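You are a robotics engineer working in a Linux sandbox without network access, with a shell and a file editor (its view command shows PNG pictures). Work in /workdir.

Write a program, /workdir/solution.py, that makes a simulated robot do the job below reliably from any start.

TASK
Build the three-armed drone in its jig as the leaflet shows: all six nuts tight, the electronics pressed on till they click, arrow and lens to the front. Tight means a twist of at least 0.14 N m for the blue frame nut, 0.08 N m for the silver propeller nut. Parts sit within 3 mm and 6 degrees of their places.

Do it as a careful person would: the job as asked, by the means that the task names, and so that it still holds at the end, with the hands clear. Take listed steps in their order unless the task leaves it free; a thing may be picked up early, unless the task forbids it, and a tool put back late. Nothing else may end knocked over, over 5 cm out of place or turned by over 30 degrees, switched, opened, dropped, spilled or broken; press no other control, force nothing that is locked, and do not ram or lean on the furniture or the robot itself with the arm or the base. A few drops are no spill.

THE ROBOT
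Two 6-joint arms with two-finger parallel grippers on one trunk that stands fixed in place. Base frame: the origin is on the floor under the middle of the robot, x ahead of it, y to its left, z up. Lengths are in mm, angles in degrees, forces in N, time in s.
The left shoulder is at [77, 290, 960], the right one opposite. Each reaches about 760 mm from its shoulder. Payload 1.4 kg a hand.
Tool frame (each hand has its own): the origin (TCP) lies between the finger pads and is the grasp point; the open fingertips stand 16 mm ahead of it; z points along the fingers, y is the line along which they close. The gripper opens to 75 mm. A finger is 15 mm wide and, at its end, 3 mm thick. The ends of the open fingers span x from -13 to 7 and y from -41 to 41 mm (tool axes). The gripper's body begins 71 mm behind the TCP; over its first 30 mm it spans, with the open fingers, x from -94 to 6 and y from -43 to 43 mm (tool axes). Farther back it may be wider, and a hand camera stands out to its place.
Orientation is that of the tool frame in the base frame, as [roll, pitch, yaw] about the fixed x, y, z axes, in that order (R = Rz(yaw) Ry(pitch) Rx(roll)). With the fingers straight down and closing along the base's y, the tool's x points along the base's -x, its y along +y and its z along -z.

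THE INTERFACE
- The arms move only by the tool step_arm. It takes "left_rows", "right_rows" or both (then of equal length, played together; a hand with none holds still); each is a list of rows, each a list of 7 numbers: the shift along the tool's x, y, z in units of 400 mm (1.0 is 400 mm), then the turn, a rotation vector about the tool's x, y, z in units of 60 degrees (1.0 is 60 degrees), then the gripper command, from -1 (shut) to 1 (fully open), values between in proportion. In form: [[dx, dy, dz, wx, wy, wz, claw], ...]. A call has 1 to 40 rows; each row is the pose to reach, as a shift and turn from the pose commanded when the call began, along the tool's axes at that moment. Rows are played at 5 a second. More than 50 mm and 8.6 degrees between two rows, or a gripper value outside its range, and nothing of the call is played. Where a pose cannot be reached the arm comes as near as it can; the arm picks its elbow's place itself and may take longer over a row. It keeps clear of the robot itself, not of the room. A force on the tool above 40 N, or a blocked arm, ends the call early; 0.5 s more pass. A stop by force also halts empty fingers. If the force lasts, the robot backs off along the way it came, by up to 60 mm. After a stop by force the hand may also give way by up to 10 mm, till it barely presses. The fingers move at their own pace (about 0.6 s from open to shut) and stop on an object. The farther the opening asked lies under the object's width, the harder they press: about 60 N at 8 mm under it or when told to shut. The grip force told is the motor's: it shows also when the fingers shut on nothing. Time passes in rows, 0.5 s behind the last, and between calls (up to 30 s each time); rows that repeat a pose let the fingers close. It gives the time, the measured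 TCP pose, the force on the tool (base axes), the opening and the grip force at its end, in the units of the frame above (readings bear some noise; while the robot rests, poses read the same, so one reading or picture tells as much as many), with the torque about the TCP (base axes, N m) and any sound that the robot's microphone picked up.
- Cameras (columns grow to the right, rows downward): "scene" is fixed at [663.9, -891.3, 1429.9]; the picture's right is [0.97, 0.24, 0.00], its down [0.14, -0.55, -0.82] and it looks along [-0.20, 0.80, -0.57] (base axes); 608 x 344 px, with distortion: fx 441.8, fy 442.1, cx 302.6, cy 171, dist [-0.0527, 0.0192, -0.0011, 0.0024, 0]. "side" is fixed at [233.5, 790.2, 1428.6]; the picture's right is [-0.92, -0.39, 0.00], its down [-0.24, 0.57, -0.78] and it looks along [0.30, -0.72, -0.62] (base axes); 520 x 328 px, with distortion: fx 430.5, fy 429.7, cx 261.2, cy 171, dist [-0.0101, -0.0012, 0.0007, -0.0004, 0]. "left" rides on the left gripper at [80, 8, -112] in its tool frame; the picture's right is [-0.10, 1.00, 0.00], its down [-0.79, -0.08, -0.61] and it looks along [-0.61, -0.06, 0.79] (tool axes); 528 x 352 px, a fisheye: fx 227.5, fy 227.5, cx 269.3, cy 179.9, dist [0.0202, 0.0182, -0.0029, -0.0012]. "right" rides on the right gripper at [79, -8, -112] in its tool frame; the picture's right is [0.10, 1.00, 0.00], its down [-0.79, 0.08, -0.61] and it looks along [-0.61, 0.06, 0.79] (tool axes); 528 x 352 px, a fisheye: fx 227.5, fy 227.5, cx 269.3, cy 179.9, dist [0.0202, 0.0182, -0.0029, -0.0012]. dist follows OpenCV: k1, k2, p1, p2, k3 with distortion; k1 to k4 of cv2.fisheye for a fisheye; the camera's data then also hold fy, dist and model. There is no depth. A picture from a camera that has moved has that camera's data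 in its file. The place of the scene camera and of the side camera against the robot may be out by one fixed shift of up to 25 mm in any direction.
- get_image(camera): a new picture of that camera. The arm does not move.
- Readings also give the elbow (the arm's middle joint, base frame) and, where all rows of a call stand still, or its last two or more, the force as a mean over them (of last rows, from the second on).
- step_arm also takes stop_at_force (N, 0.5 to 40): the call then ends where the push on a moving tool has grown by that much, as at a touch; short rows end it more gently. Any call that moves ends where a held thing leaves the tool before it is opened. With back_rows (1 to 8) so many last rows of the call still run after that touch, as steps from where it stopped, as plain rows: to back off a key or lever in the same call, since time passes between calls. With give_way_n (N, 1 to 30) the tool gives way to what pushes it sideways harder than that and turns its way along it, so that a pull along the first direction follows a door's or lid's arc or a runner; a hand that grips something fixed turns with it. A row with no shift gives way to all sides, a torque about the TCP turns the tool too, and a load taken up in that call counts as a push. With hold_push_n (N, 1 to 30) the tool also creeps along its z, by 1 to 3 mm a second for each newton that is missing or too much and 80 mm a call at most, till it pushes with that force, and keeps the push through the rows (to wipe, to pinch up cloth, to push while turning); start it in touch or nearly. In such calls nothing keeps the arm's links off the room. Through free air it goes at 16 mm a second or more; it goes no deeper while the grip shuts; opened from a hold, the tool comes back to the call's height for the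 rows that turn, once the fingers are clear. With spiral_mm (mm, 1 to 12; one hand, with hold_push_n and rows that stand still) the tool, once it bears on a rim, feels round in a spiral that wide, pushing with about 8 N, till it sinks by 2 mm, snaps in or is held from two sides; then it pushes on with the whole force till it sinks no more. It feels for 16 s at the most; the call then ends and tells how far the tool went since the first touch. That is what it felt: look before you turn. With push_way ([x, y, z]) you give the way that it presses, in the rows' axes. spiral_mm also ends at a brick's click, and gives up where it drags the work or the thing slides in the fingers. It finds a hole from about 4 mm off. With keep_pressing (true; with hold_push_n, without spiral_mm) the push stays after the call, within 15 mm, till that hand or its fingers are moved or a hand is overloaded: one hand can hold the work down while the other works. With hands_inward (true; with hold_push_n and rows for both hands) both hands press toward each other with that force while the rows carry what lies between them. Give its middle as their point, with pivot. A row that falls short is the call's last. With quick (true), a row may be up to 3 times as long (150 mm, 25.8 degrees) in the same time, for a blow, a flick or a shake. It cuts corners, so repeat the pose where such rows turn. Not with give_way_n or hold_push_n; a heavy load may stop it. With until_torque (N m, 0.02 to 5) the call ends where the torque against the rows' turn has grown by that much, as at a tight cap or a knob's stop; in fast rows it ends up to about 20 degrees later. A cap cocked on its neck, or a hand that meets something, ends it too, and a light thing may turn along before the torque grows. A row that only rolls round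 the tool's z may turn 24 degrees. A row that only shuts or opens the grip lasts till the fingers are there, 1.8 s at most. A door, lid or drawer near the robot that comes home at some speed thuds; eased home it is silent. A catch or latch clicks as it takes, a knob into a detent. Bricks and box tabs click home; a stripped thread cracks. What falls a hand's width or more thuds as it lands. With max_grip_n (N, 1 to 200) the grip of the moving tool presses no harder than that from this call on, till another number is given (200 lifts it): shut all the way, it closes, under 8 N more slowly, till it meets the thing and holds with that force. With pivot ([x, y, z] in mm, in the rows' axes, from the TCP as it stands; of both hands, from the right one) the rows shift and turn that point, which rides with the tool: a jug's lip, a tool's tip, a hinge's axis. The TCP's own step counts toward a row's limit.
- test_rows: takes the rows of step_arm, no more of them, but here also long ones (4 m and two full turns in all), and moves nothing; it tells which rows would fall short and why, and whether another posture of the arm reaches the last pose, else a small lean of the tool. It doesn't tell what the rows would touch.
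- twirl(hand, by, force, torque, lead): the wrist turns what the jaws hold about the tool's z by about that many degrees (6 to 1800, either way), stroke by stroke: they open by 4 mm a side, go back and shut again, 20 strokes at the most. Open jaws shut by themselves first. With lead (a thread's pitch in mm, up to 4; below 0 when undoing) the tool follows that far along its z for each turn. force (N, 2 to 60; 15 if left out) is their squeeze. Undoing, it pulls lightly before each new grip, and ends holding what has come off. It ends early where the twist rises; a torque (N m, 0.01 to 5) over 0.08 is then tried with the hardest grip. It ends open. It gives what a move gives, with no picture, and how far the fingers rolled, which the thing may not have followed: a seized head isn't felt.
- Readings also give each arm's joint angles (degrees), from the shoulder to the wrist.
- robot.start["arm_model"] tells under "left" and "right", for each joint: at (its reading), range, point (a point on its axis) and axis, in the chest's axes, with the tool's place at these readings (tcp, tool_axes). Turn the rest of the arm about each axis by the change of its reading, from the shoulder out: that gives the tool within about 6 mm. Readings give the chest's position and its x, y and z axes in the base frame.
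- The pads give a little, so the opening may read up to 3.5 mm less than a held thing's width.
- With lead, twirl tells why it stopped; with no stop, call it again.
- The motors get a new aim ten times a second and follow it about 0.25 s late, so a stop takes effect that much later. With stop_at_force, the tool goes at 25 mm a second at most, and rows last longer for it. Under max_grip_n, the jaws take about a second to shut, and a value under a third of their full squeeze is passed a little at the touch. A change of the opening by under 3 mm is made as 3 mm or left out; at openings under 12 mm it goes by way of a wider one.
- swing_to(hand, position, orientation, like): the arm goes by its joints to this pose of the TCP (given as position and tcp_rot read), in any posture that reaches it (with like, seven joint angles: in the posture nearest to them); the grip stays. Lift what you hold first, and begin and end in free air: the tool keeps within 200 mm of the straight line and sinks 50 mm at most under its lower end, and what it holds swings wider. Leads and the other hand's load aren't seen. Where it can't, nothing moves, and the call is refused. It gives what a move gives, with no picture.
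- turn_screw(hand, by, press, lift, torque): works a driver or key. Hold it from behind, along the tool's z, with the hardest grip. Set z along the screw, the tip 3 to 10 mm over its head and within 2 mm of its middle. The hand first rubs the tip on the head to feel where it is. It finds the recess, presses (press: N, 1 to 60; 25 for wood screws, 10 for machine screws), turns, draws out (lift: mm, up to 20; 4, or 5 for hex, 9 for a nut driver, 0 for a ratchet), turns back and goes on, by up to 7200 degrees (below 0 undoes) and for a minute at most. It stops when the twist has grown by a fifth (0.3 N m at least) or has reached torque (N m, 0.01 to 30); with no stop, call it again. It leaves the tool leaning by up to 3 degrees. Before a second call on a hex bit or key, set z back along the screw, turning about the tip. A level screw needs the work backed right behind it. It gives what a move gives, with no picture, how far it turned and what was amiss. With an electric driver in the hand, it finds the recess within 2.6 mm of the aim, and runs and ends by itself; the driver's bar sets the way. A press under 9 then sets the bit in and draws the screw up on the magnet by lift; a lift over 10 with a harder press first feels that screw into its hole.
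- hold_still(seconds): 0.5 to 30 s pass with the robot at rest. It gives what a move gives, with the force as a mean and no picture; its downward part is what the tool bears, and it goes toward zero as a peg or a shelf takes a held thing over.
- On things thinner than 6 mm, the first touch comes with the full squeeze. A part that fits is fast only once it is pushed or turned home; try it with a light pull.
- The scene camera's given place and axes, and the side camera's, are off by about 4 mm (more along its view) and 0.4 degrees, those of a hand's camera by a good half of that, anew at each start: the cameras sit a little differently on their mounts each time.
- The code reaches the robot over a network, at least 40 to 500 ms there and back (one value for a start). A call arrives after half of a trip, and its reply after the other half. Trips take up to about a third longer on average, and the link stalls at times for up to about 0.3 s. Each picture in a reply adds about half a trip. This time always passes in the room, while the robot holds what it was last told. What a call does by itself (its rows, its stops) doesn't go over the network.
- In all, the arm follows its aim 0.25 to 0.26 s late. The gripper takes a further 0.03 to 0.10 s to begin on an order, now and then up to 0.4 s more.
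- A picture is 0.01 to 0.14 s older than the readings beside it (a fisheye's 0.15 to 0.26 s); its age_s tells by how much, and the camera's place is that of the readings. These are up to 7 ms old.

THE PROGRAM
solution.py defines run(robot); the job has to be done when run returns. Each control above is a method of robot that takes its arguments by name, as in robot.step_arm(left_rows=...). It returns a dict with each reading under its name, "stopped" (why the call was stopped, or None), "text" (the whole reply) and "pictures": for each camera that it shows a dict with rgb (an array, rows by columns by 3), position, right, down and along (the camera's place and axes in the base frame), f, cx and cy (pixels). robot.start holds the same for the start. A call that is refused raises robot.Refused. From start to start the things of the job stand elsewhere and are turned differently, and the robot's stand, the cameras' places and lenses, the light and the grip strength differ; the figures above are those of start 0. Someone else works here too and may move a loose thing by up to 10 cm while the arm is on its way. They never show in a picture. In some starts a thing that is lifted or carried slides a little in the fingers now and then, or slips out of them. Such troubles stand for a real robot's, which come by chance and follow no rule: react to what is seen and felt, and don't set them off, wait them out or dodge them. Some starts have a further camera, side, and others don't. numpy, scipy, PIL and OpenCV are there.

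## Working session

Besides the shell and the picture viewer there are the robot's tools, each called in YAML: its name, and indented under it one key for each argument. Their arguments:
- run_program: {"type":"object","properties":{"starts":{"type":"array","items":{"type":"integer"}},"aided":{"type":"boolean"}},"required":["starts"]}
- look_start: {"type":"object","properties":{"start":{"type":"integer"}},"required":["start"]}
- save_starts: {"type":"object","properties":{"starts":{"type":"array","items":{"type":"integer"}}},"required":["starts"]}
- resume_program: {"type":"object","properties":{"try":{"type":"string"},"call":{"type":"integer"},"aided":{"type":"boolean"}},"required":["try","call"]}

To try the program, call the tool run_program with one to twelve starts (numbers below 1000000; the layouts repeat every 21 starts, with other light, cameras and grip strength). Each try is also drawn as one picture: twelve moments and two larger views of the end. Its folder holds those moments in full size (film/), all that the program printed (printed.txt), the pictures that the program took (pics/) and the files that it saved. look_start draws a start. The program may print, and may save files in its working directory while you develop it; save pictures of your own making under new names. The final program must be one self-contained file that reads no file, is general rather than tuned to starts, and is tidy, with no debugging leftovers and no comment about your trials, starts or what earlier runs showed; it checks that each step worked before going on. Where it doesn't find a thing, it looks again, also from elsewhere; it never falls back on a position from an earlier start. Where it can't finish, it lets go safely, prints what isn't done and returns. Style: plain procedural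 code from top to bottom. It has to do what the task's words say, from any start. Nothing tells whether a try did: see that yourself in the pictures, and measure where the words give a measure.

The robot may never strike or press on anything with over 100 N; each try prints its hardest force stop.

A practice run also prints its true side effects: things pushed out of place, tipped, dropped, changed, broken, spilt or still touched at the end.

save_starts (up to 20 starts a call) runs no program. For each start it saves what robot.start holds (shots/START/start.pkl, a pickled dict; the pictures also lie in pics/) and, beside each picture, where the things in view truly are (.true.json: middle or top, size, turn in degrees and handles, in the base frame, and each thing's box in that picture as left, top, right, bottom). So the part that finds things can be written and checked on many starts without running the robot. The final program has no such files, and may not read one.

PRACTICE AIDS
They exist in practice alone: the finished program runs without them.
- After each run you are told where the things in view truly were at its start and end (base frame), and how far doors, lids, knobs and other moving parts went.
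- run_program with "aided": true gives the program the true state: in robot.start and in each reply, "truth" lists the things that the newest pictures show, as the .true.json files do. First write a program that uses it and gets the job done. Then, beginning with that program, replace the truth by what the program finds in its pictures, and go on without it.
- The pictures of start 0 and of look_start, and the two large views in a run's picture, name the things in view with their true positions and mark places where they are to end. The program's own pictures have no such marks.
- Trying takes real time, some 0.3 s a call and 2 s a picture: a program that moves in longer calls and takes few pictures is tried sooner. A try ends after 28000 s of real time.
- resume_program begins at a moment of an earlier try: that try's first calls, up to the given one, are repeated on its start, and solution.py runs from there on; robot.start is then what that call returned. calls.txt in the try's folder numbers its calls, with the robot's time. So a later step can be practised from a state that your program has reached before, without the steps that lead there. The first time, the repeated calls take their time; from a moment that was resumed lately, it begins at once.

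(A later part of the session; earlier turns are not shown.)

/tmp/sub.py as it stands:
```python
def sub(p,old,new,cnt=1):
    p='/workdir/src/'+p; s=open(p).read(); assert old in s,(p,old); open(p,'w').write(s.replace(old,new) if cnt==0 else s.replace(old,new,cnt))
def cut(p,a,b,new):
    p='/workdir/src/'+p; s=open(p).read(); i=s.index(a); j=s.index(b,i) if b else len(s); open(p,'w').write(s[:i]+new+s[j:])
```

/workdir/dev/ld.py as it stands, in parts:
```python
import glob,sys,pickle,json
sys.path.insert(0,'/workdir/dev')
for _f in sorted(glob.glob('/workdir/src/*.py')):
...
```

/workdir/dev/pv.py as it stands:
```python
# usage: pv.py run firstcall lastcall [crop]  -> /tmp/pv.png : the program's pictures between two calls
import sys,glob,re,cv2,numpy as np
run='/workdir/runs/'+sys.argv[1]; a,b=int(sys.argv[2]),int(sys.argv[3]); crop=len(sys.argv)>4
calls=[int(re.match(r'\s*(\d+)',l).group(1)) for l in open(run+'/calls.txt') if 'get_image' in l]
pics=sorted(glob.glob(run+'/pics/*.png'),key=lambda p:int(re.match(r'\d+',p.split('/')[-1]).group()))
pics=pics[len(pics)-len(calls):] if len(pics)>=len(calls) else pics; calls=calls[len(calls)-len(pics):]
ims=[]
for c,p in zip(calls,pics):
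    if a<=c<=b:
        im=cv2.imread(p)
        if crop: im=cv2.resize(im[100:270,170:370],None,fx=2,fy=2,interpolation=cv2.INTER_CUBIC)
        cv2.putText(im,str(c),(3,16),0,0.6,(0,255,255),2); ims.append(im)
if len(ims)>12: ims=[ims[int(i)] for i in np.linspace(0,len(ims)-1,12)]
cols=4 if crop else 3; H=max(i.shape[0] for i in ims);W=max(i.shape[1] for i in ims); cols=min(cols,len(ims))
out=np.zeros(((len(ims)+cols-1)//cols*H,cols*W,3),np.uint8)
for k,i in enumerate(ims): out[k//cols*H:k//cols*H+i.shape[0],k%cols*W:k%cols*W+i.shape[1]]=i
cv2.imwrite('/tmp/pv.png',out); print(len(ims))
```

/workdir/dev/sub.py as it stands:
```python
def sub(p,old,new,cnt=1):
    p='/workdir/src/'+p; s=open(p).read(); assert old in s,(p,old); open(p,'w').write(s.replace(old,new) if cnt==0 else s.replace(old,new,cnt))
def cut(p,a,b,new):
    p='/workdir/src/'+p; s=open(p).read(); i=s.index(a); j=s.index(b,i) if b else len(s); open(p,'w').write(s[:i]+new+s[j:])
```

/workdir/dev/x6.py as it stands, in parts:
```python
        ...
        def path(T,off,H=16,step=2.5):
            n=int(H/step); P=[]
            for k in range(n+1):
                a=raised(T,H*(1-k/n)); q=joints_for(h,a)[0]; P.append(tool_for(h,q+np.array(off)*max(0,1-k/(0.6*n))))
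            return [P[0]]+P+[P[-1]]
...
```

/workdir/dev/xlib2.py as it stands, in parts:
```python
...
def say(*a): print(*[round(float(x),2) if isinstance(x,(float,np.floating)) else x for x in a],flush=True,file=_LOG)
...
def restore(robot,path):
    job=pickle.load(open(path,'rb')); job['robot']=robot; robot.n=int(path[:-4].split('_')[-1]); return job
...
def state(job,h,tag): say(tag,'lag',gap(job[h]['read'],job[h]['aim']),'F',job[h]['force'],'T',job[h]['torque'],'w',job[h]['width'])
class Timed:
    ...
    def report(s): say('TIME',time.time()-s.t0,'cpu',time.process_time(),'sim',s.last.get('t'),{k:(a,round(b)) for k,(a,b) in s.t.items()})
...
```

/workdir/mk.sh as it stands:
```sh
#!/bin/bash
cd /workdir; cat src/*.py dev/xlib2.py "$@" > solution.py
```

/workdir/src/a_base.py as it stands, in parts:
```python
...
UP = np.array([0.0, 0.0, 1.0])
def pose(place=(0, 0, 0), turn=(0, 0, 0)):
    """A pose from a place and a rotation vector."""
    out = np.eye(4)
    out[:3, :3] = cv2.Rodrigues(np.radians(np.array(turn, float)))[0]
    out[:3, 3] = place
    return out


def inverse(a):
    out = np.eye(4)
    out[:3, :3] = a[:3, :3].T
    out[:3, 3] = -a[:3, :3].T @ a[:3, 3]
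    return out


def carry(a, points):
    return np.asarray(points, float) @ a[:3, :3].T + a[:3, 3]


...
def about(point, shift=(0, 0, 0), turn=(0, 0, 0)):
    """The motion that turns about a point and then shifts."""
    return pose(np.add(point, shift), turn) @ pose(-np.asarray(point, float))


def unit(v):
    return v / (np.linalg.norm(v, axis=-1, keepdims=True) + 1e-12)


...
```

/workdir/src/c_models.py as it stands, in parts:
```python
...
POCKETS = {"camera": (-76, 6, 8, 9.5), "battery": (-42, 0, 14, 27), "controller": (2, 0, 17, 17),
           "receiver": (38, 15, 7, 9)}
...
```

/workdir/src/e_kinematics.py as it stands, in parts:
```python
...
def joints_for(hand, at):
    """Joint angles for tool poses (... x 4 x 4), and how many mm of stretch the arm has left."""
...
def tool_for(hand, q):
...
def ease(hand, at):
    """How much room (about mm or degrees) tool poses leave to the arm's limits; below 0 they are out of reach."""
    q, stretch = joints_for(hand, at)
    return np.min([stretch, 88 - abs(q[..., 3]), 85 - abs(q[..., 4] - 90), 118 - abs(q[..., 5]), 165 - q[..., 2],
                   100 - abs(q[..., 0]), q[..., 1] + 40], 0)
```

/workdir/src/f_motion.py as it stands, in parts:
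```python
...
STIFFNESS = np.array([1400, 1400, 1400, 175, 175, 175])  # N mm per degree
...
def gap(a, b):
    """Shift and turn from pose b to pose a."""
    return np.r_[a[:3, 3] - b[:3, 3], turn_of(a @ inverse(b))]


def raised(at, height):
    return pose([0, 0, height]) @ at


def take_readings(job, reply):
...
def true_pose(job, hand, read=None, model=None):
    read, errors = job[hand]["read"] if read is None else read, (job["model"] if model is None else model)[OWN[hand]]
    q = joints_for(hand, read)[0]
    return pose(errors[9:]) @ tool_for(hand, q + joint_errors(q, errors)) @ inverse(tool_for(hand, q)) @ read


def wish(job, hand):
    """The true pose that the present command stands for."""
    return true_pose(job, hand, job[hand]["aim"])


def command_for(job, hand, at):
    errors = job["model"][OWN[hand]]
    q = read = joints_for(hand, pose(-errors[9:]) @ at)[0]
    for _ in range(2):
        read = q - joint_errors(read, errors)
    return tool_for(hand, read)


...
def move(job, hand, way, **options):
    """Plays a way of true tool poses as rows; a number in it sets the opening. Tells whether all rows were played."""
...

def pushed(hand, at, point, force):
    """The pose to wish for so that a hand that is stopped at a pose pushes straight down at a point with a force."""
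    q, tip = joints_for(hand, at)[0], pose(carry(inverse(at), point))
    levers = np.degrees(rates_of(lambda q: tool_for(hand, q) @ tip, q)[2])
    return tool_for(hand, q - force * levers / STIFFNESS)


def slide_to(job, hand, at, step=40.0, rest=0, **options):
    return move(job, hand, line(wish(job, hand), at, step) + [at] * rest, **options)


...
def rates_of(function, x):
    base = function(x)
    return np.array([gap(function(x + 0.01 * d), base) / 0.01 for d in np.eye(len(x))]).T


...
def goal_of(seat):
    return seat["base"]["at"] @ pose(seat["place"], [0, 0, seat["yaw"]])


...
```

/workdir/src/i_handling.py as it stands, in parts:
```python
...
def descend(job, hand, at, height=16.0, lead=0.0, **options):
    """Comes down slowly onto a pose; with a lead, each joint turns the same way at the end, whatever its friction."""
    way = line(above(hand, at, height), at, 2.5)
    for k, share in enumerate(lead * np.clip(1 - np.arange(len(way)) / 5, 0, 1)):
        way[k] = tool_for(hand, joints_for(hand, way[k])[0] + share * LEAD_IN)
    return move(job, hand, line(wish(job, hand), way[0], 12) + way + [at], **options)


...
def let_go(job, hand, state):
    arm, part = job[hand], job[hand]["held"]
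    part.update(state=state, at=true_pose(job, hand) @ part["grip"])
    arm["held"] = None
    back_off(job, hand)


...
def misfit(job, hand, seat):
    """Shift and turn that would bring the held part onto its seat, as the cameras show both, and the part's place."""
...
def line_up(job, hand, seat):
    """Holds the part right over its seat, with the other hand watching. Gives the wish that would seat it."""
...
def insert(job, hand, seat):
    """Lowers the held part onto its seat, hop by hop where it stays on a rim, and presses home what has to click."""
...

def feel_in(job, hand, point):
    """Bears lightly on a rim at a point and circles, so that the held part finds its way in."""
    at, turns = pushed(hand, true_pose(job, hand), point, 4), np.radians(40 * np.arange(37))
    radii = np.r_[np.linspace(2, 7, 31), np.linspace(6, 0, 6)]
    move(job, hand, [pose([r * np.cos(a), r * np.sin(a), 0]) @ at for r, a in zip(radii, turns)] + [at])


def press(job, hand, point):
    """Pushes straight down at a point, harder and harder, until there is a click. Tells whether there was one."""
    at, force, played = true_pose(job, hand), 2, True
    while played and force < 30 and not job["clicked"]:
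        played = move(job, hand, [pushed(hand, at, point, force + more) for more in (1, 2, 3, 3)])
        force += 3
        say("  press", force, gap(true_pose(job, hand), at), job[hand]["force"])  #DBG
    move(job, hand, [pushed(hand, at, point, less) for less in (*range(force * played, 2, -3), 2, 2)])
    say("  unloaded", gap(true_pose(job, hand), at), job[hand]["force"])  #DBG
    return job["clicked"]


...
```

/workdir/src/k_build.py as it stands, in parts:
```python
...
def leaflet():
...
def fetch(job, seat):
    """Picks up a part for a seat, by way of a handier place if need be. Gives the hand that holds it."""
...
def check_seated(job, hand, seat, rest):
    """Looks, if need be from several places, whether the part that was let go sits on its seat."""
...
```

```bash
cd /workdir; grep -vE "^    (sight|depth|held|drone)|^  (miss|width|watch)|^(left_|right_|chest|truth)" runs/031_start0/log.txt | cut -c1-200 | head -120
```

```text
PLAN camera left 3.13 True (0, 0, 10, 5.5)
take camera left (0, 0, 10, 5.5) 0.84 [ 0.14 -2.43  2.21 -0.    0.49  4.14] [ 345.94 -110.34  743.98]
   TRUTH nose camera [-128.52 -129.43    9.  ] [19.0, 26.0, 21.0] 140.87 {'tilt': 0, 'foot_top_z': [742.0, 763.0]}
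    slid [ 0.56  0.32 -2.01 -0.37 -1.32  0.03] 0.71
  misfit 475 [-2.79 -0.34 -9.53 -0.04  2.43 -0.4 ] F [ 0.9  0.7 -1.1] lag [1.99 0.32 2.8 ] at [-72.7    7.19  54.43]
    slid [ 1.08  0.42 -1.61 -0.35  0.28 -0.06] 0.69
  misfit 478 [ -0.16  -0.82 -10.36  -0.79   0.11  -0.37] F [-1.   0.6 -1.1] lag [1.85 0.31 3.52] at [-75.32   7.58  55.29]
TRIAL camera (1.5, 0)
  misfit 481 [-1.44 -1.3  -5.13 -0.55 -0.18  0.05] F [0.4 0.6 2.8] lag [1.84 0.81 8.16] at [-73.97   8.07  49.87]
  misfit 484 [-1.33 -1.45 -5.46 -1.11  0.11 -0.02] F [ 0.5 -0.6  3.6] lag [ 4.81 -3.39 11.12] at [-74.11   8.16  50.16]
TRIAL camera (0, -1.5)
  misfit 488 [-0.81  0.6  -5.13 -1.28 -0.02 -0.12] F [1.8 0.2 4.5] lag [2.62 0.09 8.29] at [-74.68   6.05  49.93]
  misfit 491 [-1.06  0.6  -5.17 -1.65  0.09 -0.36] F [0.1 0.9 2.6] lag [ 4.97 -3.23 10.92] at [-74.42   6.06  49.95]
TRIAL camera (-1.5, 1.5)
  misfit 495 [ 1.95 -1.74 -4.84 -1.4   0.32 -0.1 ] F [0.3 0.8 2.5] lag [ 1.69 -0.16  7.95] at [-77.36   8.52  49.63]
  misfit 498 [ 1.95 -1.39 -4.77 -1.53 -0.1  -0.2 ] F [ 1.3 -0.1  4.2] lag [ 4.93 -4.43 11.15] at [-77.5    8.2   49.58]
TRIAL camera (2, 2)
  misfit 502 [-1.57 -2.44 -4.92 -1.29  0.17  0.11] F [-1.   0.6  3.3] lag [1.59 0.36 8.3 ] at [-74.12   9.05  49.8 ]
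  misfit 505 [-1.49 -2.47 -5.08 -1.36  0.21 -0.06] F [-0.6  0.   3.2] lag [ 4.99 -3.46 10.93] at [-74.18   9.31  49.95]
TRIAL camera (-2, -1)
  misfit 509 [ 3.24 -0.89 -4.26 -2.02  0.05  0.08] F [-0.3  0.4  4.1] lag [0.29 1.19 7.8 ] at [-78.91   7.48  49.09]
  misfit 512 [ 2.96 -0.81 -4.33 -2.45  0.11 -0.07] F [ 2.  -1.   2.5] lag [ 4.75 -4.38 11.21] at [-78.72   7.37  49.13]
TRIAL camera (0, 2.5)
  misfit 516 [-0.77 -2.92 -4.86 -1.75  0.32  0.27] F [0.5 0.3 4.5] lag [2.54 0.18 8.38] at [-74.93   9.57  49.73]
  misfit 519 [-0.93 -2.87 -4.85 -2.14  0.37  0.06] F [ 0.7 -0.5  3.2] lag [ 5.24 -4.08 10.9 ] at [-74.68   9.48  49.59]
  press 5 [-0.98 -0.3  -1.95  0.39  0.1  -0.06] [ 1.7 -1.2  2.2]
  press 8 [-0.78  0.61 -2.74  0.49  0.2  -0.05] [-0.9 -0.2  6.7]
  press 11 [-0.09  1.61 -3.    0.69  0.11 -0.03] [ 1.5 -0.4  8.9]
  press 14 [-0.48  1.62 -3.7   0.79  0.21 -0.02] [ 0.  -0.4 12.5]
  press 17 [-1.07  1.52 -4.19  0.89  0.3  -0.01] [-1.   0.1 13.7]
  press 20 [-3.15  1.72 -5.75  1.08  0.39  0.  ] [-1.6 -1.6 16.2]
  press 23 [-4.94  2.13 -7.37  1.27  0.99 -0.08] [-1.5 -0.7 18.7]
  press 26 [-5.63  2.64 -8.47  1.28  1.1  -0.38] [-2.4 -1.3 22.1]
  press 29 [ -7.71   3.55 -10.23   1.57   1.29  -0.36] [-1.3 -2.5 26.2]
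  press 32 [ -8.29   3.75 -11.6    1.96   1.59  -0.43] [-2.1 -1.2 27.8]
  unloaded [-0.79 -0.1  -0.91  0.09  0.3  -0.09] [ 0.9 -0.2  0.7]
  misfit 533 [ 1.02 -5.09 -4.96 -2.38  0.02  0.42] F [ 0.9 -0.2  0.7] lag [ 1.27 -2.31  4.76] at [-76.14  11.48  49.88]
CHECK camera 0.54 [ 0.3  -0.64 -3.38 -1.05  3.96  2.19]
   TRUTH nose camera [-82.21   8.47  56.  ] [19.0, 26.0, 21.0] -90.13 {'tilt': 19, 'foot_top_z': [786.0, 812.0]}
CHECK camera 0.64 [ 0.31 -0.67 -3.41 -0.91  2.95  1.9 ]
   TRUTH nose camera [-82.21   8.47  56.  ] [19.0, 26.0, 21.0] -90.13 {'tilt': 19, 'foot_top_z': [786.0, 812.0]}
CHECK camera 0.64 [ 0.13 -1.27 -3.67 -0.75  2.7   2.05]
   TRUTH nose camera [-82.21   8.47  56.  ] [19.0, 26.0, 21.0] -90.13 {'tilt': 19, 'foot_top_z': [786.0, 812.0]}
CHECK camera 0.64 [ 0.46 -1.08 -3.53 -0.96  2.82  2.07]
   TRUTH nose camera [-82.21   8.47  56.  ] [19.0, 26.0, 21.0] -90.13 {'tilt': 19, 'foot_top_z': [786.0, 812.0]}
SETBACK the camera is not on its seat
PLAN receiver left -6.59 True (1, 90, 55, 4)
take receiver left (1, 90, 55, 4) 0.94 [-1.56  0.01  0.43 -2.32  1.09 -0.7 ] [681.53 136.25 742.39]
   TRUTH silver propeller nut [201.93  71.84   8.  ] [16.0, 16.0, 19.0] 159.87 {'tilt': 0, 'foot_top_z': [742.0, 761.0]}
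  misfit 558 [ -4.01   1.17 -11.9    0.34   0.6   -0.09] F [0.  0.2 0.3] lag [ 3.48 -0.16  4.48] at [42.83 14.23 56.58]
  misfit 561 [ 1.91  0.26 -7.86  0.85 -0.3   0.12] F [-0.4  0.7  0.2] lag [ 1.67 -0.38  3.61] at [37.02 15.23 52.5 ]
  misfit 564 [-0.07 -0.72 -9.24  1.08  0.37 -0.14] F [ 0.9 -0.7 -0.1] lag [2.11 0.46 4.1 ] at [39.01 16.12 54.02]
TRIAL receiver (1.5, 0)
  misfit 567 [-1.74  0.4  -3.71  1.24  0.15  0.02] F [0.  0.9 1.4] lag [2.61 0.02 7.75] at [40.71 14.92 48.35]
  misfit 570 [-1.4   0.89 -3.63  1.71 -0.41 -0.11] F [0.  0.4 4.3] lag [ 9.72 -8.08 20.77] at [40.4  14.49 48.28]
TRIAL receiver (0, -1.5)
  misfit 574 [-0.48  0.94 -3.22  1.3  -0.1   0.12] F [-1.7  0.8  1.4] lag [ 2.73 -0.62  7.19] at [39.52 14.39 47.88]
  misfit 577 [ 0.32  0.89 -0.52  0.35 -0.72 -0.08] F [-1.1  0.   3.2] lag [ 9.5  -7.27 18.29] at [38.7  14.59 45.19]
TRIAL receiver (-1.5, 1.5)
  misfit 581 [ 0.38 -1.81 -3.03  0.69  0.01  0.28] F [0.6 0.2 0.7] lag [ 3.63 -0.59  7.29] at [38.66 17.13 47.71]
  misfit 584 [ 0.76 -2.68 -3.08  0.95 -0.67  0.21] F [-1.6  0.5  3.2] lag [10.03 -7.18 20.72] at [38.24 18.07 47.71]
TRIAL receiver (2, 2)
  misfit 588 [-1.44 -1.69 -3.78  1.3  -0.2   0.41] F [-1.2  0.7  0.7] lag [2.22 0.07 8.17] at [40.33 17.04 48.46]
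  misfit 591 [-1.23 -1.47 -3.8   1.52 -0.35  0.33] F [-0.5 -0.3  2.8] lag [ 9.61 -7.95 21.03] at [40.3  16.76 48.45]
TRIAL receiver (-2, -1)
  misfit 595 [ 1.93  1.32 -4.06  1.18  0.   -0.03] F [-0.6  0.5  1.6] lag [ 2.64 -1.23  8.38] at [37.13 13.86 48.77]
  misfit 598 [ 2.06  1.08 -3.89  1.63 -0.66 -0.08] F [0.8 0.2 4.2] lag [10.16 -8.12 20.81] at [37.01 14.14 48.62]
TRIAL receiver (0, 2.5)
  misfit 602 [-0.21 -2.88 -3.43  0.58 -0.47 -0.27] F [0.  0.6 2.5] lag [ 3.17 -1.01  7.98] at [39.37 17.87 48.16]
  misfit 605 [ 0.25 -3.55 -3.11  0.76 -1.19 -0.35] F [-0.9 -0.5  3.3] lag [10.5  -6.28 20.43] at [38.88 18.6  47.86]
  press 5 [-0.04  0.55 -1.49  0.47  0.42  0.01] [-0.5  0.5  5.4]
  press 8 [-0.14  0.86 -2.48  0.47  0.37  0.1 ] [-0.5  0.8  8.6]
  press 11 [-0.15  1.28 -3.37  0.67  0.44  0.11] [-0.8  0.1 10.1]
  press 14 [-1.06  0.99 -4.37  0.75  0.61  0.06] [ 0.   1.  13.8]
  press 17 [-0.79  2.1  -5.28  0.83  0.84  0.12] [-1.4  0.3 17.7]
  press 20 [-1.91  2.63 -6.56  0.95  0.75 -0.02] [ 0.4  0.8 19.8]
  press 23 [-4.22  2.46 -8.53  1.13  0.93 -0.07] [-0.8  0.3 21.9]
  press 26 [-3.94  3.08 -9.43  1.32  1.07 -0.14] [-1.5 -0.8 23.8]
HEARD 615 1138.2 ['stops so far: 1', 'stopped in row 4 (left hand): the arm was blocked; the commanded pose is now the measured one']
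  press 29 [ 0.09 -2.77  0.82 -1.37 -0.23 -0.87] [0.1 0.  0. ]
HEARD 616 1139.2 ['stops so far: 1']
  unloaded [ 1.58  0.59 -1.72 -0.15 -0.48 -0.38] [0.2 0.  3.7]
  misfit 618 [-4.17 -1.08 -3.87  1.62 -0.9   0.47] F [0.2 0.  3.7] lag [ 6.07 -3.63  9.14] at [43.28 16.   48.53]
HEARD 619 1141.3 ['stops so far: 1']
HEARD 620 1143.3 ['stops so far: 1']
CHECK receiver 0.44 [ 0.79  1.18  2.85 -0.36 -0.5   0.44]
HEARD 623 1148.1 ['stops so far: 1']
HEARD 624 1153.2 ['stops so far: 1']
CHECK receiver 0.58 [ 1.44  0.91  1.45 -1.28  0.04  0.3 ]
PLAN battery left 1.24 True (1, 0, 10, 5.5)
HEARD 626 1157.4 ['stops so far: 1']
take battery left (1, 0, 10, 5.5) 0.83 [ 1.87  0.2  -1.97 -0.6  -0.81 -0.48] [445.21 226.35 740.39]
   TRUTH flight battery [-32.78 200.36   8.  ] [54.0, 28.0, 18.0] -77.13 {'tilt': 0, 'foot_top_z': [742.0, 760.0]}
HEARD 628 1160.2 ['stops so far: 1']
HEARD 630 1163.5 ['stops so far: 1']
```

```bash
cd /workdir && tail -14 runs/031_start0/log.txt | cut -c1-200; tail -9 runs/031_start0/calls.txt; python dev/pv.py 031_start0 618 632
```

```text
CHECK receiver 0.44 [ 0.79  1.18  2.85 -0.36 -0.5   0.44]
HEARD 623 1148.1 ['stops so far: 1']
HEARD 624 1153.2 ['stops so far: 1']
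    sight [0.74] [1564.] [-0.81  0.68 -0.29  0.4   0.21 -0.13]
CHECK receiver 0.58 [ 1.44  0.91  1.45 -1.28  0.04  0.3 ]
PLAN battery left 1.24 True (1, 0, 10, 5.5)
HEARD 626 1157.4 ['stops so far: 1']
    sight [0.69] [1328.] [-0.05 -0.87  0.75 -0.31  0.11 -0.31]
take battery left (1, 0, 10, 5.5) 0.83 [ 1.87  0.2  -1.97 -0.6  -0.81 -0.48] [445.21 226.35 740.39]
   TRUTH flight battery [-32.78 200.36   8.  ] [54.0, 28.0, 18.0] -77.13 {'tilt': 0, 'foot_top_z': [742.0, 760.0]}
HEARD 628 1160.2 ['stops so far: 1']
  miss [ 5.33 -6.69 -0.83] 0.86 None 7.24
HEARD 630 1163.5 ['stops so far: 1']
  miss [3.12 0.22 7.3 ] 0.15 -2.72 7.22
623 1148.1 s step_arm
624 1153.2 s step_arm
625 1153.3 s get_image
626 1157.4 s step_arm
627 1157.4 s get_image
628 1160.2 s step_arm
629 1160.3 s get_image
630 1163.5 s step_arm
631 1163.5 s get_image
7
```

View /tmp/pv.png

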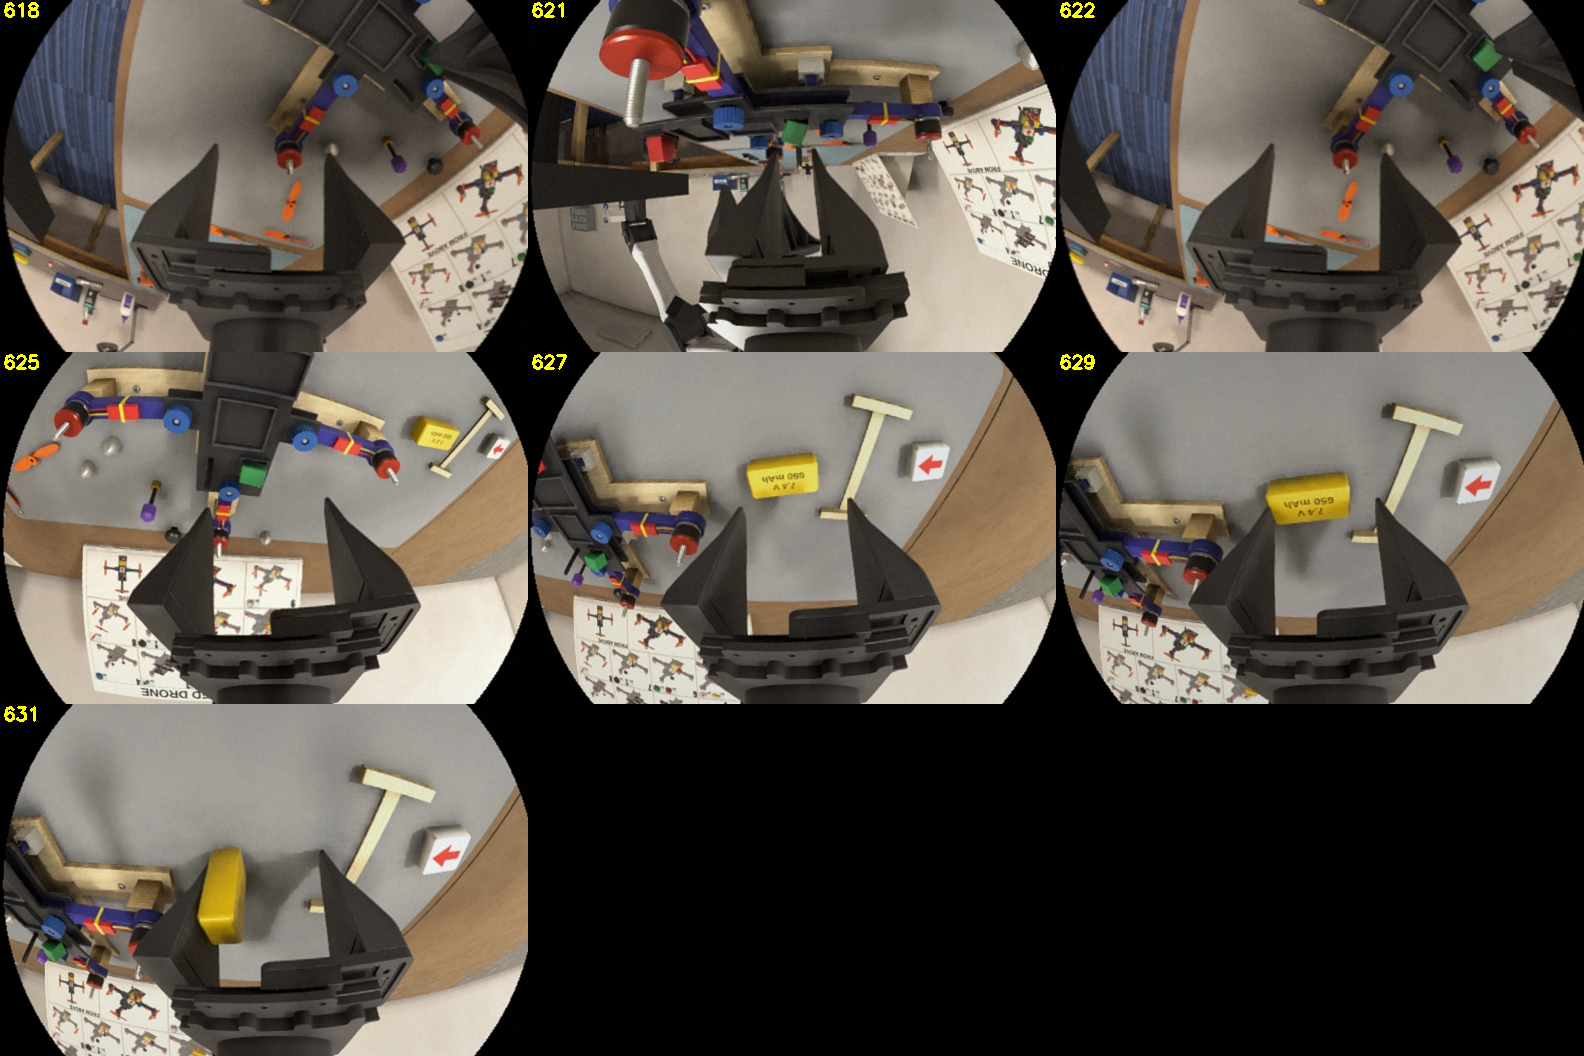

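```bash
cd /workdir && cat > /tmp/e3.py <<'EOF'
import sys; sys.path.insert(0,'/workdir/dev')
from sub import *
cut('f_motion.py','def pushed(','def slide_to','''def pushed(hand, at, point, force):
    """The pose to wish for so that a hand that is stopped at a pose pushes with a force (a vector) at a point."""
    q, tip = joints_for(hand, at)[0], pose(carry(inverse(at), point))
    return tool_for(hand, q + force @ np.degrees(rates_of(lambda q: tool_for(hand, q) @ tip, q)[:3]) / STIFFNESS)


''')
cut('i_handling.py','def feel_in','def press(job','')
sub('i_handling.py','pushed(hand, at, point, force + more)','pushed(hand, at, point, -UP * (force + more))')
sub('i_handling.py','pushed(hand, at, point, less)','pushed(hand, at, point, -UP * less)')
EOF
python /tmp/e3.py
cat > dev/x22.py <<'EOF'
def corner_in(job,hand,seat,home,sx,sy,tag):
    a,b=POCKETS[seat['kind']][2:]; goal=raised(goal_of(seat),seat['rest']); R=goal[:3,:3]
    corner,way,turn=carry(goal,[sx*a,sy*b,0]),R@[sx,sy,0],R@np.degrees([-sy*0.9/b,sx*0.9/a,0])
    tilted=about(corner,-2*way,turn)@home
    say('TRIAL',seat['kind'],tag,sx,sy,turn,'ease',ease(hand,tilted))
    descend(job,hand,raised(tilted,seat['entry']-1.5-2.5),25,1); misfit(job,hand,seat)
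    at=true_pose(job,hand)
    move(job,hand,[pushed(hand,at,corner,f*way-1.0*UP) for f in np.r_[np.linspace(0,2.2,9),2.2]]); misfit(job,hand,seat)
    at=true_pose(job,hand)
    move(job,hand,[pushed(hand,about(corner,turn=-s*turn)@at,corner,(2-1.5*s)*way-(1+3*s)*UP) for s in np.r_[np.linspace(0,1,8),1]]); misfit(job,hand,seat)
    move(job,hand,[true_pose(job,hand)]*2)
def swing(job,hand,at):
    c=command_for(job,hand,at); r0=job['robot'].last
    try:
        r=job['robot'].swing_to(hand=hand,position=c[:3,3].tolist(),orientation=Rotation.from_matrix(c[:3,:3]).as_euler('xyz',degrees=True).tolist(),like=list(r0[hand+'_joint angles']))
        take_readings(job,r); job[hand]['aim']=c; state(job,hand,'SWUNG t%.1f'%(r['t']-r0['t']))
    except job['robot'].Refused as e: say('REFUSED',e)
def run(robot):
    robot=Timed(robot); job=restore(robot,'/workdir/runs/029_start0/seat7_459.pkl'); job['clicked']=False; take_readings(job,dict(robot.start,text=''))
    seats=job['seats'][:7]+leaflet()[7:]
    for k in (9,10):
        seat=seats[k]; seat['base']=job['built'][4]
        hand=fetch(job,seat); job['clicked']=False
        home=line_up(job,hand,seat); point=goal_of(seat)[:3,3]
        for off,sx,sy in (((0,0),1,1),((1,-1),-1,1),((-1,-1),1,-1),((0,1),-1,-1)):
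            corner_in(job,hand,seat,pose([*off,0])@home,sx,sy,off)
            if job['clicked']: break
        for off in ((1.5,1.5),(-2,0)):
            if job['clicked']: break
            descend(job,hand,pose([*off,seat['entry']-4.5])@home,25,1); say('BUILTIN'); misfit(job,hand,seat)
            at=true_pose(job,hand); way=job[hand]['aim'][:3,:3].T@unit(gap(pushed(hand,at,point,-8*UP),at)[:3])
            r=robot.step_arm(**{hand+'_rows':[[0,0,0,0,0,0,-1]]*3},hold_push_n=6,spiral_mm=4,push_way=way.tolist()); take_readings(job,r); state(job,hand,'after')
            misfit(job,hand,seat)
            swing(job,hand,true_pose(job,hand)); misfit(job,hand,seat)
        if not job['clicked']:
            corner_in(job,hand,seat,home,1,1,'last'); press(job,hand,point)
        misfit(job,hand,seat)
        part=job[hand]['held']; let_go(job,hand,'loose'); seat['part']=part
        state(job,hand,'free'); swing(job,hand,wish(job,hand))
        try: check_seated(job,hand,seat,0)
        except Setback as e: say('SETBACK',e)
    robot.report()
EOF
./mk.sh dev/x22.py
```

```text
(no output)
```

resume_program:
  try: "029_start0"
  call: 459
  aided: true

```text
start 0: the program ran to its end; ended at 1184 s after 217 calls; force stops 0; side effects: none; picture: runs/032_start0/film.png
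truly, at the start (base frame, mm): motor arm middle [349.0, -254.0, 764.0], turned -105.0 degrees; orange propeller middle [556.0, -216.0, 746.0], turned 111.0 degrees; motor arm middle [423.0, -230.0, 764.0], turned -88.0 degrees; orange propeller middle [608.0, -314.0, 746.0], turned -2.0 degrees; motor arm middle [469.0, -222.0, 764.0], turned -90.0 degrees; orange propeller middle [489.0, -362.0, 744.0], turned -12.0 degrees; upper frame plate middle [711.0, 297.0, 760.0], turned -105.0 degrees; blue frame nut middle [425.0, 155.0, 748.0], turned -6.0 degrees; blue frame nut middle [338.0, 118.0, 748.0], turned -95.0 degrees; blue frame nut middle [363.0, 173.0, 748.0], turned -94.0 degrees; silver propeller nut middle [536.0, -98.0, 751.0], turned -99.0 degrees; silver propeller nut middle [568.0, -138.0, 751.0], turned 36.0 degrees; silver propeller nut middle [678.0, 97.0, 751.0], turned 160.0 degrees; flight controller middle [410.0, 349.0, 749.0], turned 18.0 degrees; flight battery middle [443.0, 225.0, 751.0], turned -77.0 degrees; nose camera middle [348.0, -105.0, 752.0], turned 141.0 degrees
truly, at the end (base frame, mm): motor arm middle [477.0, 100.0, 795.0], turned 88.0 degrees; orange propeller middle [556.0, -216.0, 746.0], turned 111.0 degrees; motor arm middle [571.0, 24.0, 795.0], turned -1.0 degrees; orange propeller middle [608.0, -314.0, 746.0], turned -2.0 degrees; motor arm middle [477.0, -51.0, 795.0], turned -89.0 degrees; orange propeller middle [489.0, -362.0, 744.0], turned -12.0 degrees; upper frame plate middle [469.0, 25.0, 801.0], turned -90.0 degrees; blue frame nut middle [475.0, -19.0, 792.0], turned -119.0 degrees; blue frame nut middle [539.0, 25.0, 792.0], turned 150.0 degrees; blue frame nut middle [475.0, 69.0, 792.0],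 turned -148.0 degrees; silver propeller nut middle [536.0, -98.0, 751.0], turned -99.0 degrees; silver propeller nut middle [568.0, -138.0, 751.0], turned 36.0 degrees; silver propeller nut middle [678.0, 97.0, 751.0], turned 160.0 degrees; flight controller middle [410.0, 349.0, 749.0], turned 18.0 degrees; flight battery middle [443.0, 225.0, 751.0], turned -77.0 degrees; nose camera middle [395.0, 31.0, 798.0], turned -90.0 degrees
```

```bash
cd /workdir; grep -vE "^    (sight|depth|held|drone)|^  (miss|width|watch)|^(left_|right_|chest|truth)" runs/032_start0/log.txt | cut -c1-300 | head -120
```

```text
PLAN camera left 3.13 True (0, 0, 10, 5.5)
take camera left (0, 0, 10, 5.5) 0.78 [ 0.   -2.65  1.86  0.1   0.6   4.22] [ 345.8  -110.56  743.62]
   TRUTH nose camera [-128.52 -129.43    9.  ] [19.0, 26.0, 21.0] 140.87 {'tilt': 0, 'foot_top_z': [742.0, 763.0]}
    slid [ 0.11 -0.14 -1.42 -0.05 -1.51  0.19] 0.64
  misfit 477 [ -1.55   0.55 -12.15   0.22   2.1    0.08] F [-0.7  0.7 -0.1] lag [ 1.58 -0.75  4.14] at [-73.96   6.15  57.06]
  misfit 480 [-0.8  -1.5  -8.51 -0.24  0.18 -0.13] F [ 0.2 -0.4 -0.4] lag [2.07 0.76 4.35] at [-74.64   8.25  53.46]
    slid [ 0.77  0.24 -1.1  -0.02  0.01  0.1 ] 0.63
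  misfit 483 [ 0.12  1.05 -8.11  0.2  -0.17  0.46] F [ 0.4 -0.2 -0.1] lag [ 2.4  -0.15  3.56] at [-75.51   5.61  53.12]
TRIAL camera (0, 0) 1 1 [-5.35  6.51  0.03] ease 36.21
  misfit 486 [-0.25  1.32 -4.62  5.34 -5.89 -0.07] F [ 1.2 -0.6  2.6] lag [3.51 0.53 6.23] at [-75.27   5.55  49.49]
  misfit 489 [-0.29 -0.39 -3.07  5.13 -5.37  0.02] F [-3.9 -0.4  0.4] lag [-10.63  -7.68   2.55] at [-74.63   7.64  47.99]
  misfit 492 [ 0.03 -0.2  -0.77  0.34  0.56 -0.25] F [ 0.2 -0.3  6.3] lag [ 1.02 -7.45 10.  ] at [-75.08   7.31  45.5 ]
TRIAL camera (1, -1) -1 1 [-5.52 -6.37  0.03] ease 53.69
  misfit 496 [-3.18  2.5  -5.16  5.74  7.51  0.39] F [-1.5  1.   2.5] lag [1.28 0.22 6.31] at [-71.99   4.28  49.87]
  misfit 499 [ 0.84 -0.34 -4.16  5.08  6.14  0.63] F [ 0.7 -1.2  1.9] lag [ 16.48 -14.78   9.79] at [-76.37   7.3   48.8 ]
  misfit 502 [ 1.21 -0.17 -1.79 -0.07 -0.84  0.48] F [-0.1  0.2  2.1] lag [ 7.95 -7.51 10.18] at [-76.74   7.1   46.51]
TRIAL camera (-1, -1) 1 -1 [ 5.52  6.37 -0.03] ease 24.54
  misfit 506 [ 3.3  -1.61 -4.56 -4.77 -6.05  0.4 ] F [ 0.6 -0.9  2.7] lag [1.41 0.22 6.63] at [-78.85   8.5   49.39]
  misfit 509 [-0.65  0.86 -3.48 -4.12 -4.9   0.93] F [-1.1  1.8 -0.4] lag [-13.13  12.39  -0.75] at [-74.39   4.92  48.51]
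  misfit 512 [ 0.98  0.38 -2.08  0.9   0.78  1.06] F [-0.1 -0.9  4.4] lag [ 1.6  -0.04  8.23] at [-76.05   5.49  46.69]
TRIAL camera (0, 1) -1 -1 [ 5.4  -6.47  0.01] ease 42.31
  misfit 516 [-2.08 -1.31 -4.71 -4.2   7.08  1.1 ] F [-0.1  0.2  3.7] lag [ 2.44 -1.03  6.8 ] at [-72.96   7.97  49.63]
  misfit 519 [ 0.65  0.86 -2.92 -3.62  5.81  1.83] F [ 0.9  2.2 -1.3] lag [9.86 6.35 2.1 ] at [-76.48   4.89  47.68]
  misfit 522 [ 1.14  0.66 -1.67  1.37 -0.53  1.68] F [ 1.4 -1.1  3.7] lag [ 7.05 -1.42  9.61] at [-76.98   5.1   46.37]
BUILTIN
  misfit 526 [-2.07 -0.4  -5.    1.46  0.06  1.65] F [ 0.5 -0.1  5.5] lag [ 2.17 -1.47  8.91] at [-73.7    6.04  49.68]
HEARD 527 960.3 ['the left tool went since the first touch: [0.4, -0.2, 0.0]']
after lag [ 3.87 -0.37  8.21 -0.66 -0.09 -0.89] F [0.2 0.  8.1] T [ 0.16 -0.01  0.03] w 17.8
  misfit 529 [-2.28 -0.14 -4.86  1.68  0.05  2.7 ] F [0.2 0.  8.1] lag [ 3.87 -0.37  8.21] at [-73.29   5.96  49.56]
SWUNG t1.4 lag [ 0.2   0.5   1.4   0.1  -0.1   0.01] F [-0.1 -0.5  1.3] T [-0.03 -0.01 -0.03] w 17.8
  misfit 532 [-2.27 -0.12 -5.01  1.75  0.25  2.81] F [-0.1 -0.5  1.3] lag [0.2 0.5 1.4] at [-73.23   5.98  49.9 ]
BUILTIN
  misfit 535 [ 1.66 -1.13 -4.53  1.38  0.8   1.57] F [ 0.8 -0.1  4.7] lag [1.39 0.58 8.8 ] at [-77.32   6.81  49.37]
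HEARD 536 983.2 ['the left tool went since the first touch: [0.1, 0.2, 0.0]']
after lag [ 1.79  1.38  7.6  -1.08 -1.37  0.78] F [-2.3  1.   9.2] T [ 0.07 -0.04  0.02] w 17.8
  misfit 538 [ 1.29 -0.87 -4.58  2.68  1.9   0.97] F [-2.3  1.   9.2] lag [1.79 1.38 7.6 ] at [-76.82   6.59  49.14]
SWUNG t1.4 lag [-0.1  -0.5   2.   -0.3  -0.01 -0.04] F [ 1.  -1.4  1.1] T [ 0.02 -0.03  0.  ] w 17.8
  misfit 541 [ 1.42 -0.79 -4.71  2.79  1.76  1.02] F [ 1.  -1.4  1.1] lag [-0.1 -0.5  2. ] at [-76.81   6.48  49.53]
TRIAL camera last 1 1 [-5.41  6.46 -0.  ] ease 36.37
  misfit 544 [ 2.44  0.7  -4.5   6.88 -5.17  1.77] F [0.2 0.9 2.4] lag [1.02 0.74 5.96] at [-77.88   4.95  49.27]
  misfit 547 [-0.55  0.17 -4.64  6.35 -4.13  1.35] F [-1.7 -0.8  0.5] lag [-8.03 -8.13  4.37] at [-74.39   6.9   49.59]
  misfit 550 [ 0.44  0.35 -1.42  1.36  0.92  1.3 ] F [ 0.3 -0.7  4.7] lag [ 0.91 -7.66  8.37] at [-75.58   6.68  46.  ]
  press 5 [ 0.68  1.01 -1.1   0.    0.    0.1 ] [ 0.4 -0.9  7.3]
  press 8 [ 0.59  1.21 -1.48  0.2   0.11  0.02] [-0.9 -0.6  6.4]
  press 11 [-1.59  0.62 -2.98  0.19  0.2  -0.08] [-1.  -0.1  8.9]
  press 14 [-3.49  1.23 -5.    0.17  0.59  0.12] [-1.6 -1.5 11.2]
  press 17 [-3.79  1.33 -5.52  0.36  0.99  0.14] [-0.7 -0.1 14.4]
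  press 20 [-4.29  1.54 -6.31  0.36  0.99  0.14] [-0.6 -0.4 17.7]
  press 23 [-4.39  1.94 -7.11  0.45  1.09  0.25] [-1.2  0.2 20.9]
  press 26 [-5.37  1.54 -7.71  0.64  1.39  0.17] [-1.4 -0.2 23.2]
  press 29 [-6.86  2.85 -9.29  0.92  1.79  0.2 ] [-2.   0.5 25.8]
  press 32 [ -7.75   2.96 -11.18   1.11   1.99   0.22] [-1.   0.2 27.6]
  unloaded [ 0.59  0.4  -0.51  0.    0.1   0.  ] [-0.9 -0.4  2.2]
  misfit 564 [ 1.49  0.49 -2.51  1.4   0.3   1.79] F [-0.9 -0.4  2.2] lag [ 2.87 -1.76  5.14] at [-76.49   6.3   47.3 ]
free lag [-2.04  0.68 -4.79  0.27  0.5  -0.07] F [-2.9  0.2 -1.1] T [-0.04 -0.02 -0.01] w 27.1
SWUNG t0.8 lag [-1.24  0.78 -4.69  0.28  0.4   0.03] F [-0.1 -0.1 -0.7] T [-0.01 -0.01  0.  ] w 27.1
CHECK camera 0.7 [ 0.38  0.24 -1.76 -0.79  2.43  3.71]
   TRUTH nose camera [-81.21   6.47  55.  ] [19.0, 26.0, 21.0] -90.13 {'tilt': 0, 'foot_top_z': [787.0, 808.0]}
PLAN receiver left -6.59 True (1, 90, 55, 4)
take receiver left (1, 90, 55, 4) 0.96 [-1.99  1.76  1.24 -1.58  0.64 -0.1 ] [681.1 138.  743.2]
   TRUTH silver propeller nut [201.93  71.84   8.  ] [16.0, 16.0, 19.0] 159.87 {'tilt': 0, 'foot_top_z': [742.0, 761.0]}
  misfit 590 [ -2.4    1.42 -11.24   0.18   0.47  -0.11] F [-0.3  0.2  0. ] lag [1.47 1.35 4.24] at [41.1  13.81 55.96]
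  misfit 593 [ 1.21 -0.03 -7.2   1.   -0.5   0.14] F [-0.1  0.4  0.1] lag [0.67 1.02 2.94] at [37.74 15.2  52.02]
  misfit 596 [-0.46 -0.44 -9.2   0.36 -0.11  0.34] F [-0.2 -1.  -0.3] lag [1.67 1.34 3.59] at [39.52 15.73 53.93]
TRIAL receiver (0, 0) 1 1 [-5.74  7.36 -0.01] ease 27.19
  misfit 599 [ 2.23  2.66 -7.2   6.31 -7.42  0.3 ] F [0.7 1.4 3.1] lag [1.34 0.48 7.69] at [36.88 12.5  51.99]
  misfit 602 [-1.32  1.72 -7.66  5.96 -6.61  0.36] F [-4.1 -1.3  1.3] lag [-9.76 -9.06  5.69] at [40.39 13.48 52.38]
  misfit 605 [-0.21  0.54 -2.54  1.26 -0.23 -0.19] F [ 0.9 -0.9  3.1] lag [ 6.27 -9.35 18.72] at [39.48 14.85 47.21]
TRIAL receiver (1, -1) -1 1 [-5.71 -7.38 -0.03] ease 31.74
  misfit 609 [-5.75  2.09 -5.22  6.47  7.49  0.6 ] F [-0.8 -0.1  0.4] lag [2.82 0.47 8.46] at [44.76 13.29 49.86]
  misfit 612 [-4.96  2.52 -4.45  6.79  6.95  0.3 ] F [1.5 0.2 0.9] lag [15.24 -7.64 16.35] at [43.75 13.   49.17]
  misfit 615 [-1.72  0.02 -4.08  1.29 -1.85 -0.01] F [-0.4  0.2  4.7] lag [ 9.64 -7.45 25.61] at [40.46 15.3  48.8 ]
TRIAL receiver (-1, -1) 1 -1 [5.71 7.38 0.03] ease 38.31
  misfit 619 [ 3.08 -0.98 -4.2  -5.94 -6.96  0.57] F [-3.2  1.1  2.6] lag [ 2.04 -0.19  8.66] at [35.66 16.   48.71]
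  misfit 622 [-0.45  0.83 -3.08 -7.42 -5.97  0.58] F [-1.7  0.9  1. ] lag [-9.69  5.12 -5.  ] at [39.42 13.85 47.61]
  misfit 625 [-0.25  0.91  0.42 -1.98  1.2  -0.08] F [-0.4  1.7  7.1] lag [ 7.57 -6.58 16.8 ] at [39.44 13.51 44.42]
TRIAL receiver (0, 1) -1 -1 [ 5.72 -7.37 -0.01] ease 42.98
  misfit 629 [-2.32 -3.11 -3.63 -7.64  7.56  0.09] F [-1.6  1.6  2.7] lag [1.28 0.05 8.81] at [41.34 18.02 48.25]
  misfit 632 [ 0.08  1.02 -2.68 -7.42  7.26  0.72] F [ 2.2  0.9 -0.8] lag [16.97  5.35  5.21] at [37.98 13.72 47.12]
  misfit 635 [ 0.23  0.58  0.16 -2.08  0.07  0.68] F [0.2 0.4 4.5] lag [13.72 -5.24 19.63] at [37.91 13.88 44.62]
BUILTIN
  misfit 639 [-4.07 -1.91 -3.4  -1.42  0.65 -0.08] F [-0.6  0.5  2.9] lag [ 3.1   0.74 10.26] at [42.25 16.27 48.23]
HEARD 640 1131.5 ['the left tool went since the first touch: [-5.9, 0.7, 1.4]', 'stopped in row 3 (left hand): it sank and bears again, or is held from two sides; the commanded pose is now the measured one']
after lag [ -0.2    2.64  11.66  -8.25 -11.55  -4.12] F [ 0.3 -0.3 -0.3] T [-0.05 -0.04 -0.03] w 12.5
  misfit 642 [-2.18  3.67 -5.52  5.92 10.62  4.51] F [ 0.3 -0.3 -0.3] lag [-0.2   2.64 11.66] at [40.45 11.2  50.3 ]
SWUNG t1.5 lag [-0.3   0.1  -0.5   0.18  0.17  0.06] F [-1.   0.5  0.5] T [ 0.04 -0.01  0.02] w 12.5
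  misfit 645 [-3.32  3.11 -5.66  4.88 10.5   4.44] F [-1.   0.5  0.5] lag [-0.3  0.1 -0.5] at [41.44 11.82 50.48]
BUILTIN
  misfit 648 [-0.33 -1.34 -2.75 -2.11  0.4   0.24] F [-2.6  0.9  3.8] lag [2.81 0.53 8.75] at [38.61 15.87 47.49]
HEARD 649 1156.4 ['the left tool went since the first touch: [-4.5, 3.0, -0.5]']
after lag [ -3.09   8.33   2.75  -5.53 -13.    -1.26] F [ 5.8 -6.2  3.6] T [-0.19 -0.04  0.03] w 12.5
  misfit 651 [-0.13  0.58 -1.24  3.41 12.9   1.82] F [ 5.8 -6.2  3.6] lag [-3.09  8.33  2.75] at [38.29 14.61 45.97]
SWUNG t2.4 lag [ 0.7  -4.2   3.3  -0.89 -1.08 -0.55] F [-2.5  1.4  1.3] T [0.05 0.01 0.06] w 12.5
  misfit 654 [-0.53  0.68 -1.95  2.76 13.52  1.97] F [-2.5  1.4  1.3] lag [ 0.7 -4.2  3.3] at [38.63 14.77 46.59]
TRIAL receiver last 1 1 [-5.77  7.34  0.02] ease 27.18
  misfit 657 [ 0.54  0.26 -2.07  1.21 -7.23  0.57] F [0.6 0.2 2.1] lag [2.71 1.4  6.77] at [37.51 15.24 46.73]
  misfit 660 [ 0.36 -0.31 -1.09  0.93 -6.87  0.5 ] F [-3.  -0.2  0.9] lag [-11.98 -10.     4.75] at [38.61 15.82 45.76]
  misfit 663 [-0.27 -0.29 -0.12 -3.8   0.27 -0.  ] F [-1.4  0.4  5.5] lag [  6.77 -11.25  20.65] at [39.36 15.7  44.87]
  press 5 [-0.19  1.55 -1.83  0.31 -0.31  0.2 ] [-1.7 -0.2  3.7]
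  press 8 [-0.21  2.19 -3.41  0.61 -0.25  0.21] [-0.3 -0.3  6.8]
  press 11 [-0.23  1.81 -4.11  0.89  0.14  0.33] [ 0.6 -0.6 11. ]
HEARD 668 1176.8 ['heard: snap']
  press 14 [-0.87  2.32 -6.04  0.98  0.53  0.24] [ 0.3  0.9 13.3]
  unloaded [-0.51 -0.51 -2.32 -0.1   0.05 -0.08] [-1.3 -0.5  1.3]
  misfit 671 [ 0.6   0.19  1.32 -4.19  0.63  0.11] F [-1.3 -0.5  1.3] lag [ 4.42 -4.77  8.63] at [38.12 15.17 43.51]
free lag [-1.88  1.66 -6.65  0.17  0.48  0.14] F [-2.1  0.7  0.7] T [-0.02 -0.01 -0.01] w 21.4
SWUNG t0.8 lag [-1.28  0.96 -5.05  0.08  0.37  0.11] F [-0.4  0.6  0.1] T [0.03 0.   0.  ] w 21.4
CHECK receiver 0.81 [-0.02 -0.24 -1.   -0.43  0.07 -0.73]
TIME 731.64 cpu 31.63 sim 1183.7 {'step_arm': (94, 571), 'get_image': (117, 118), 'swing_to': (6, 12)}
```

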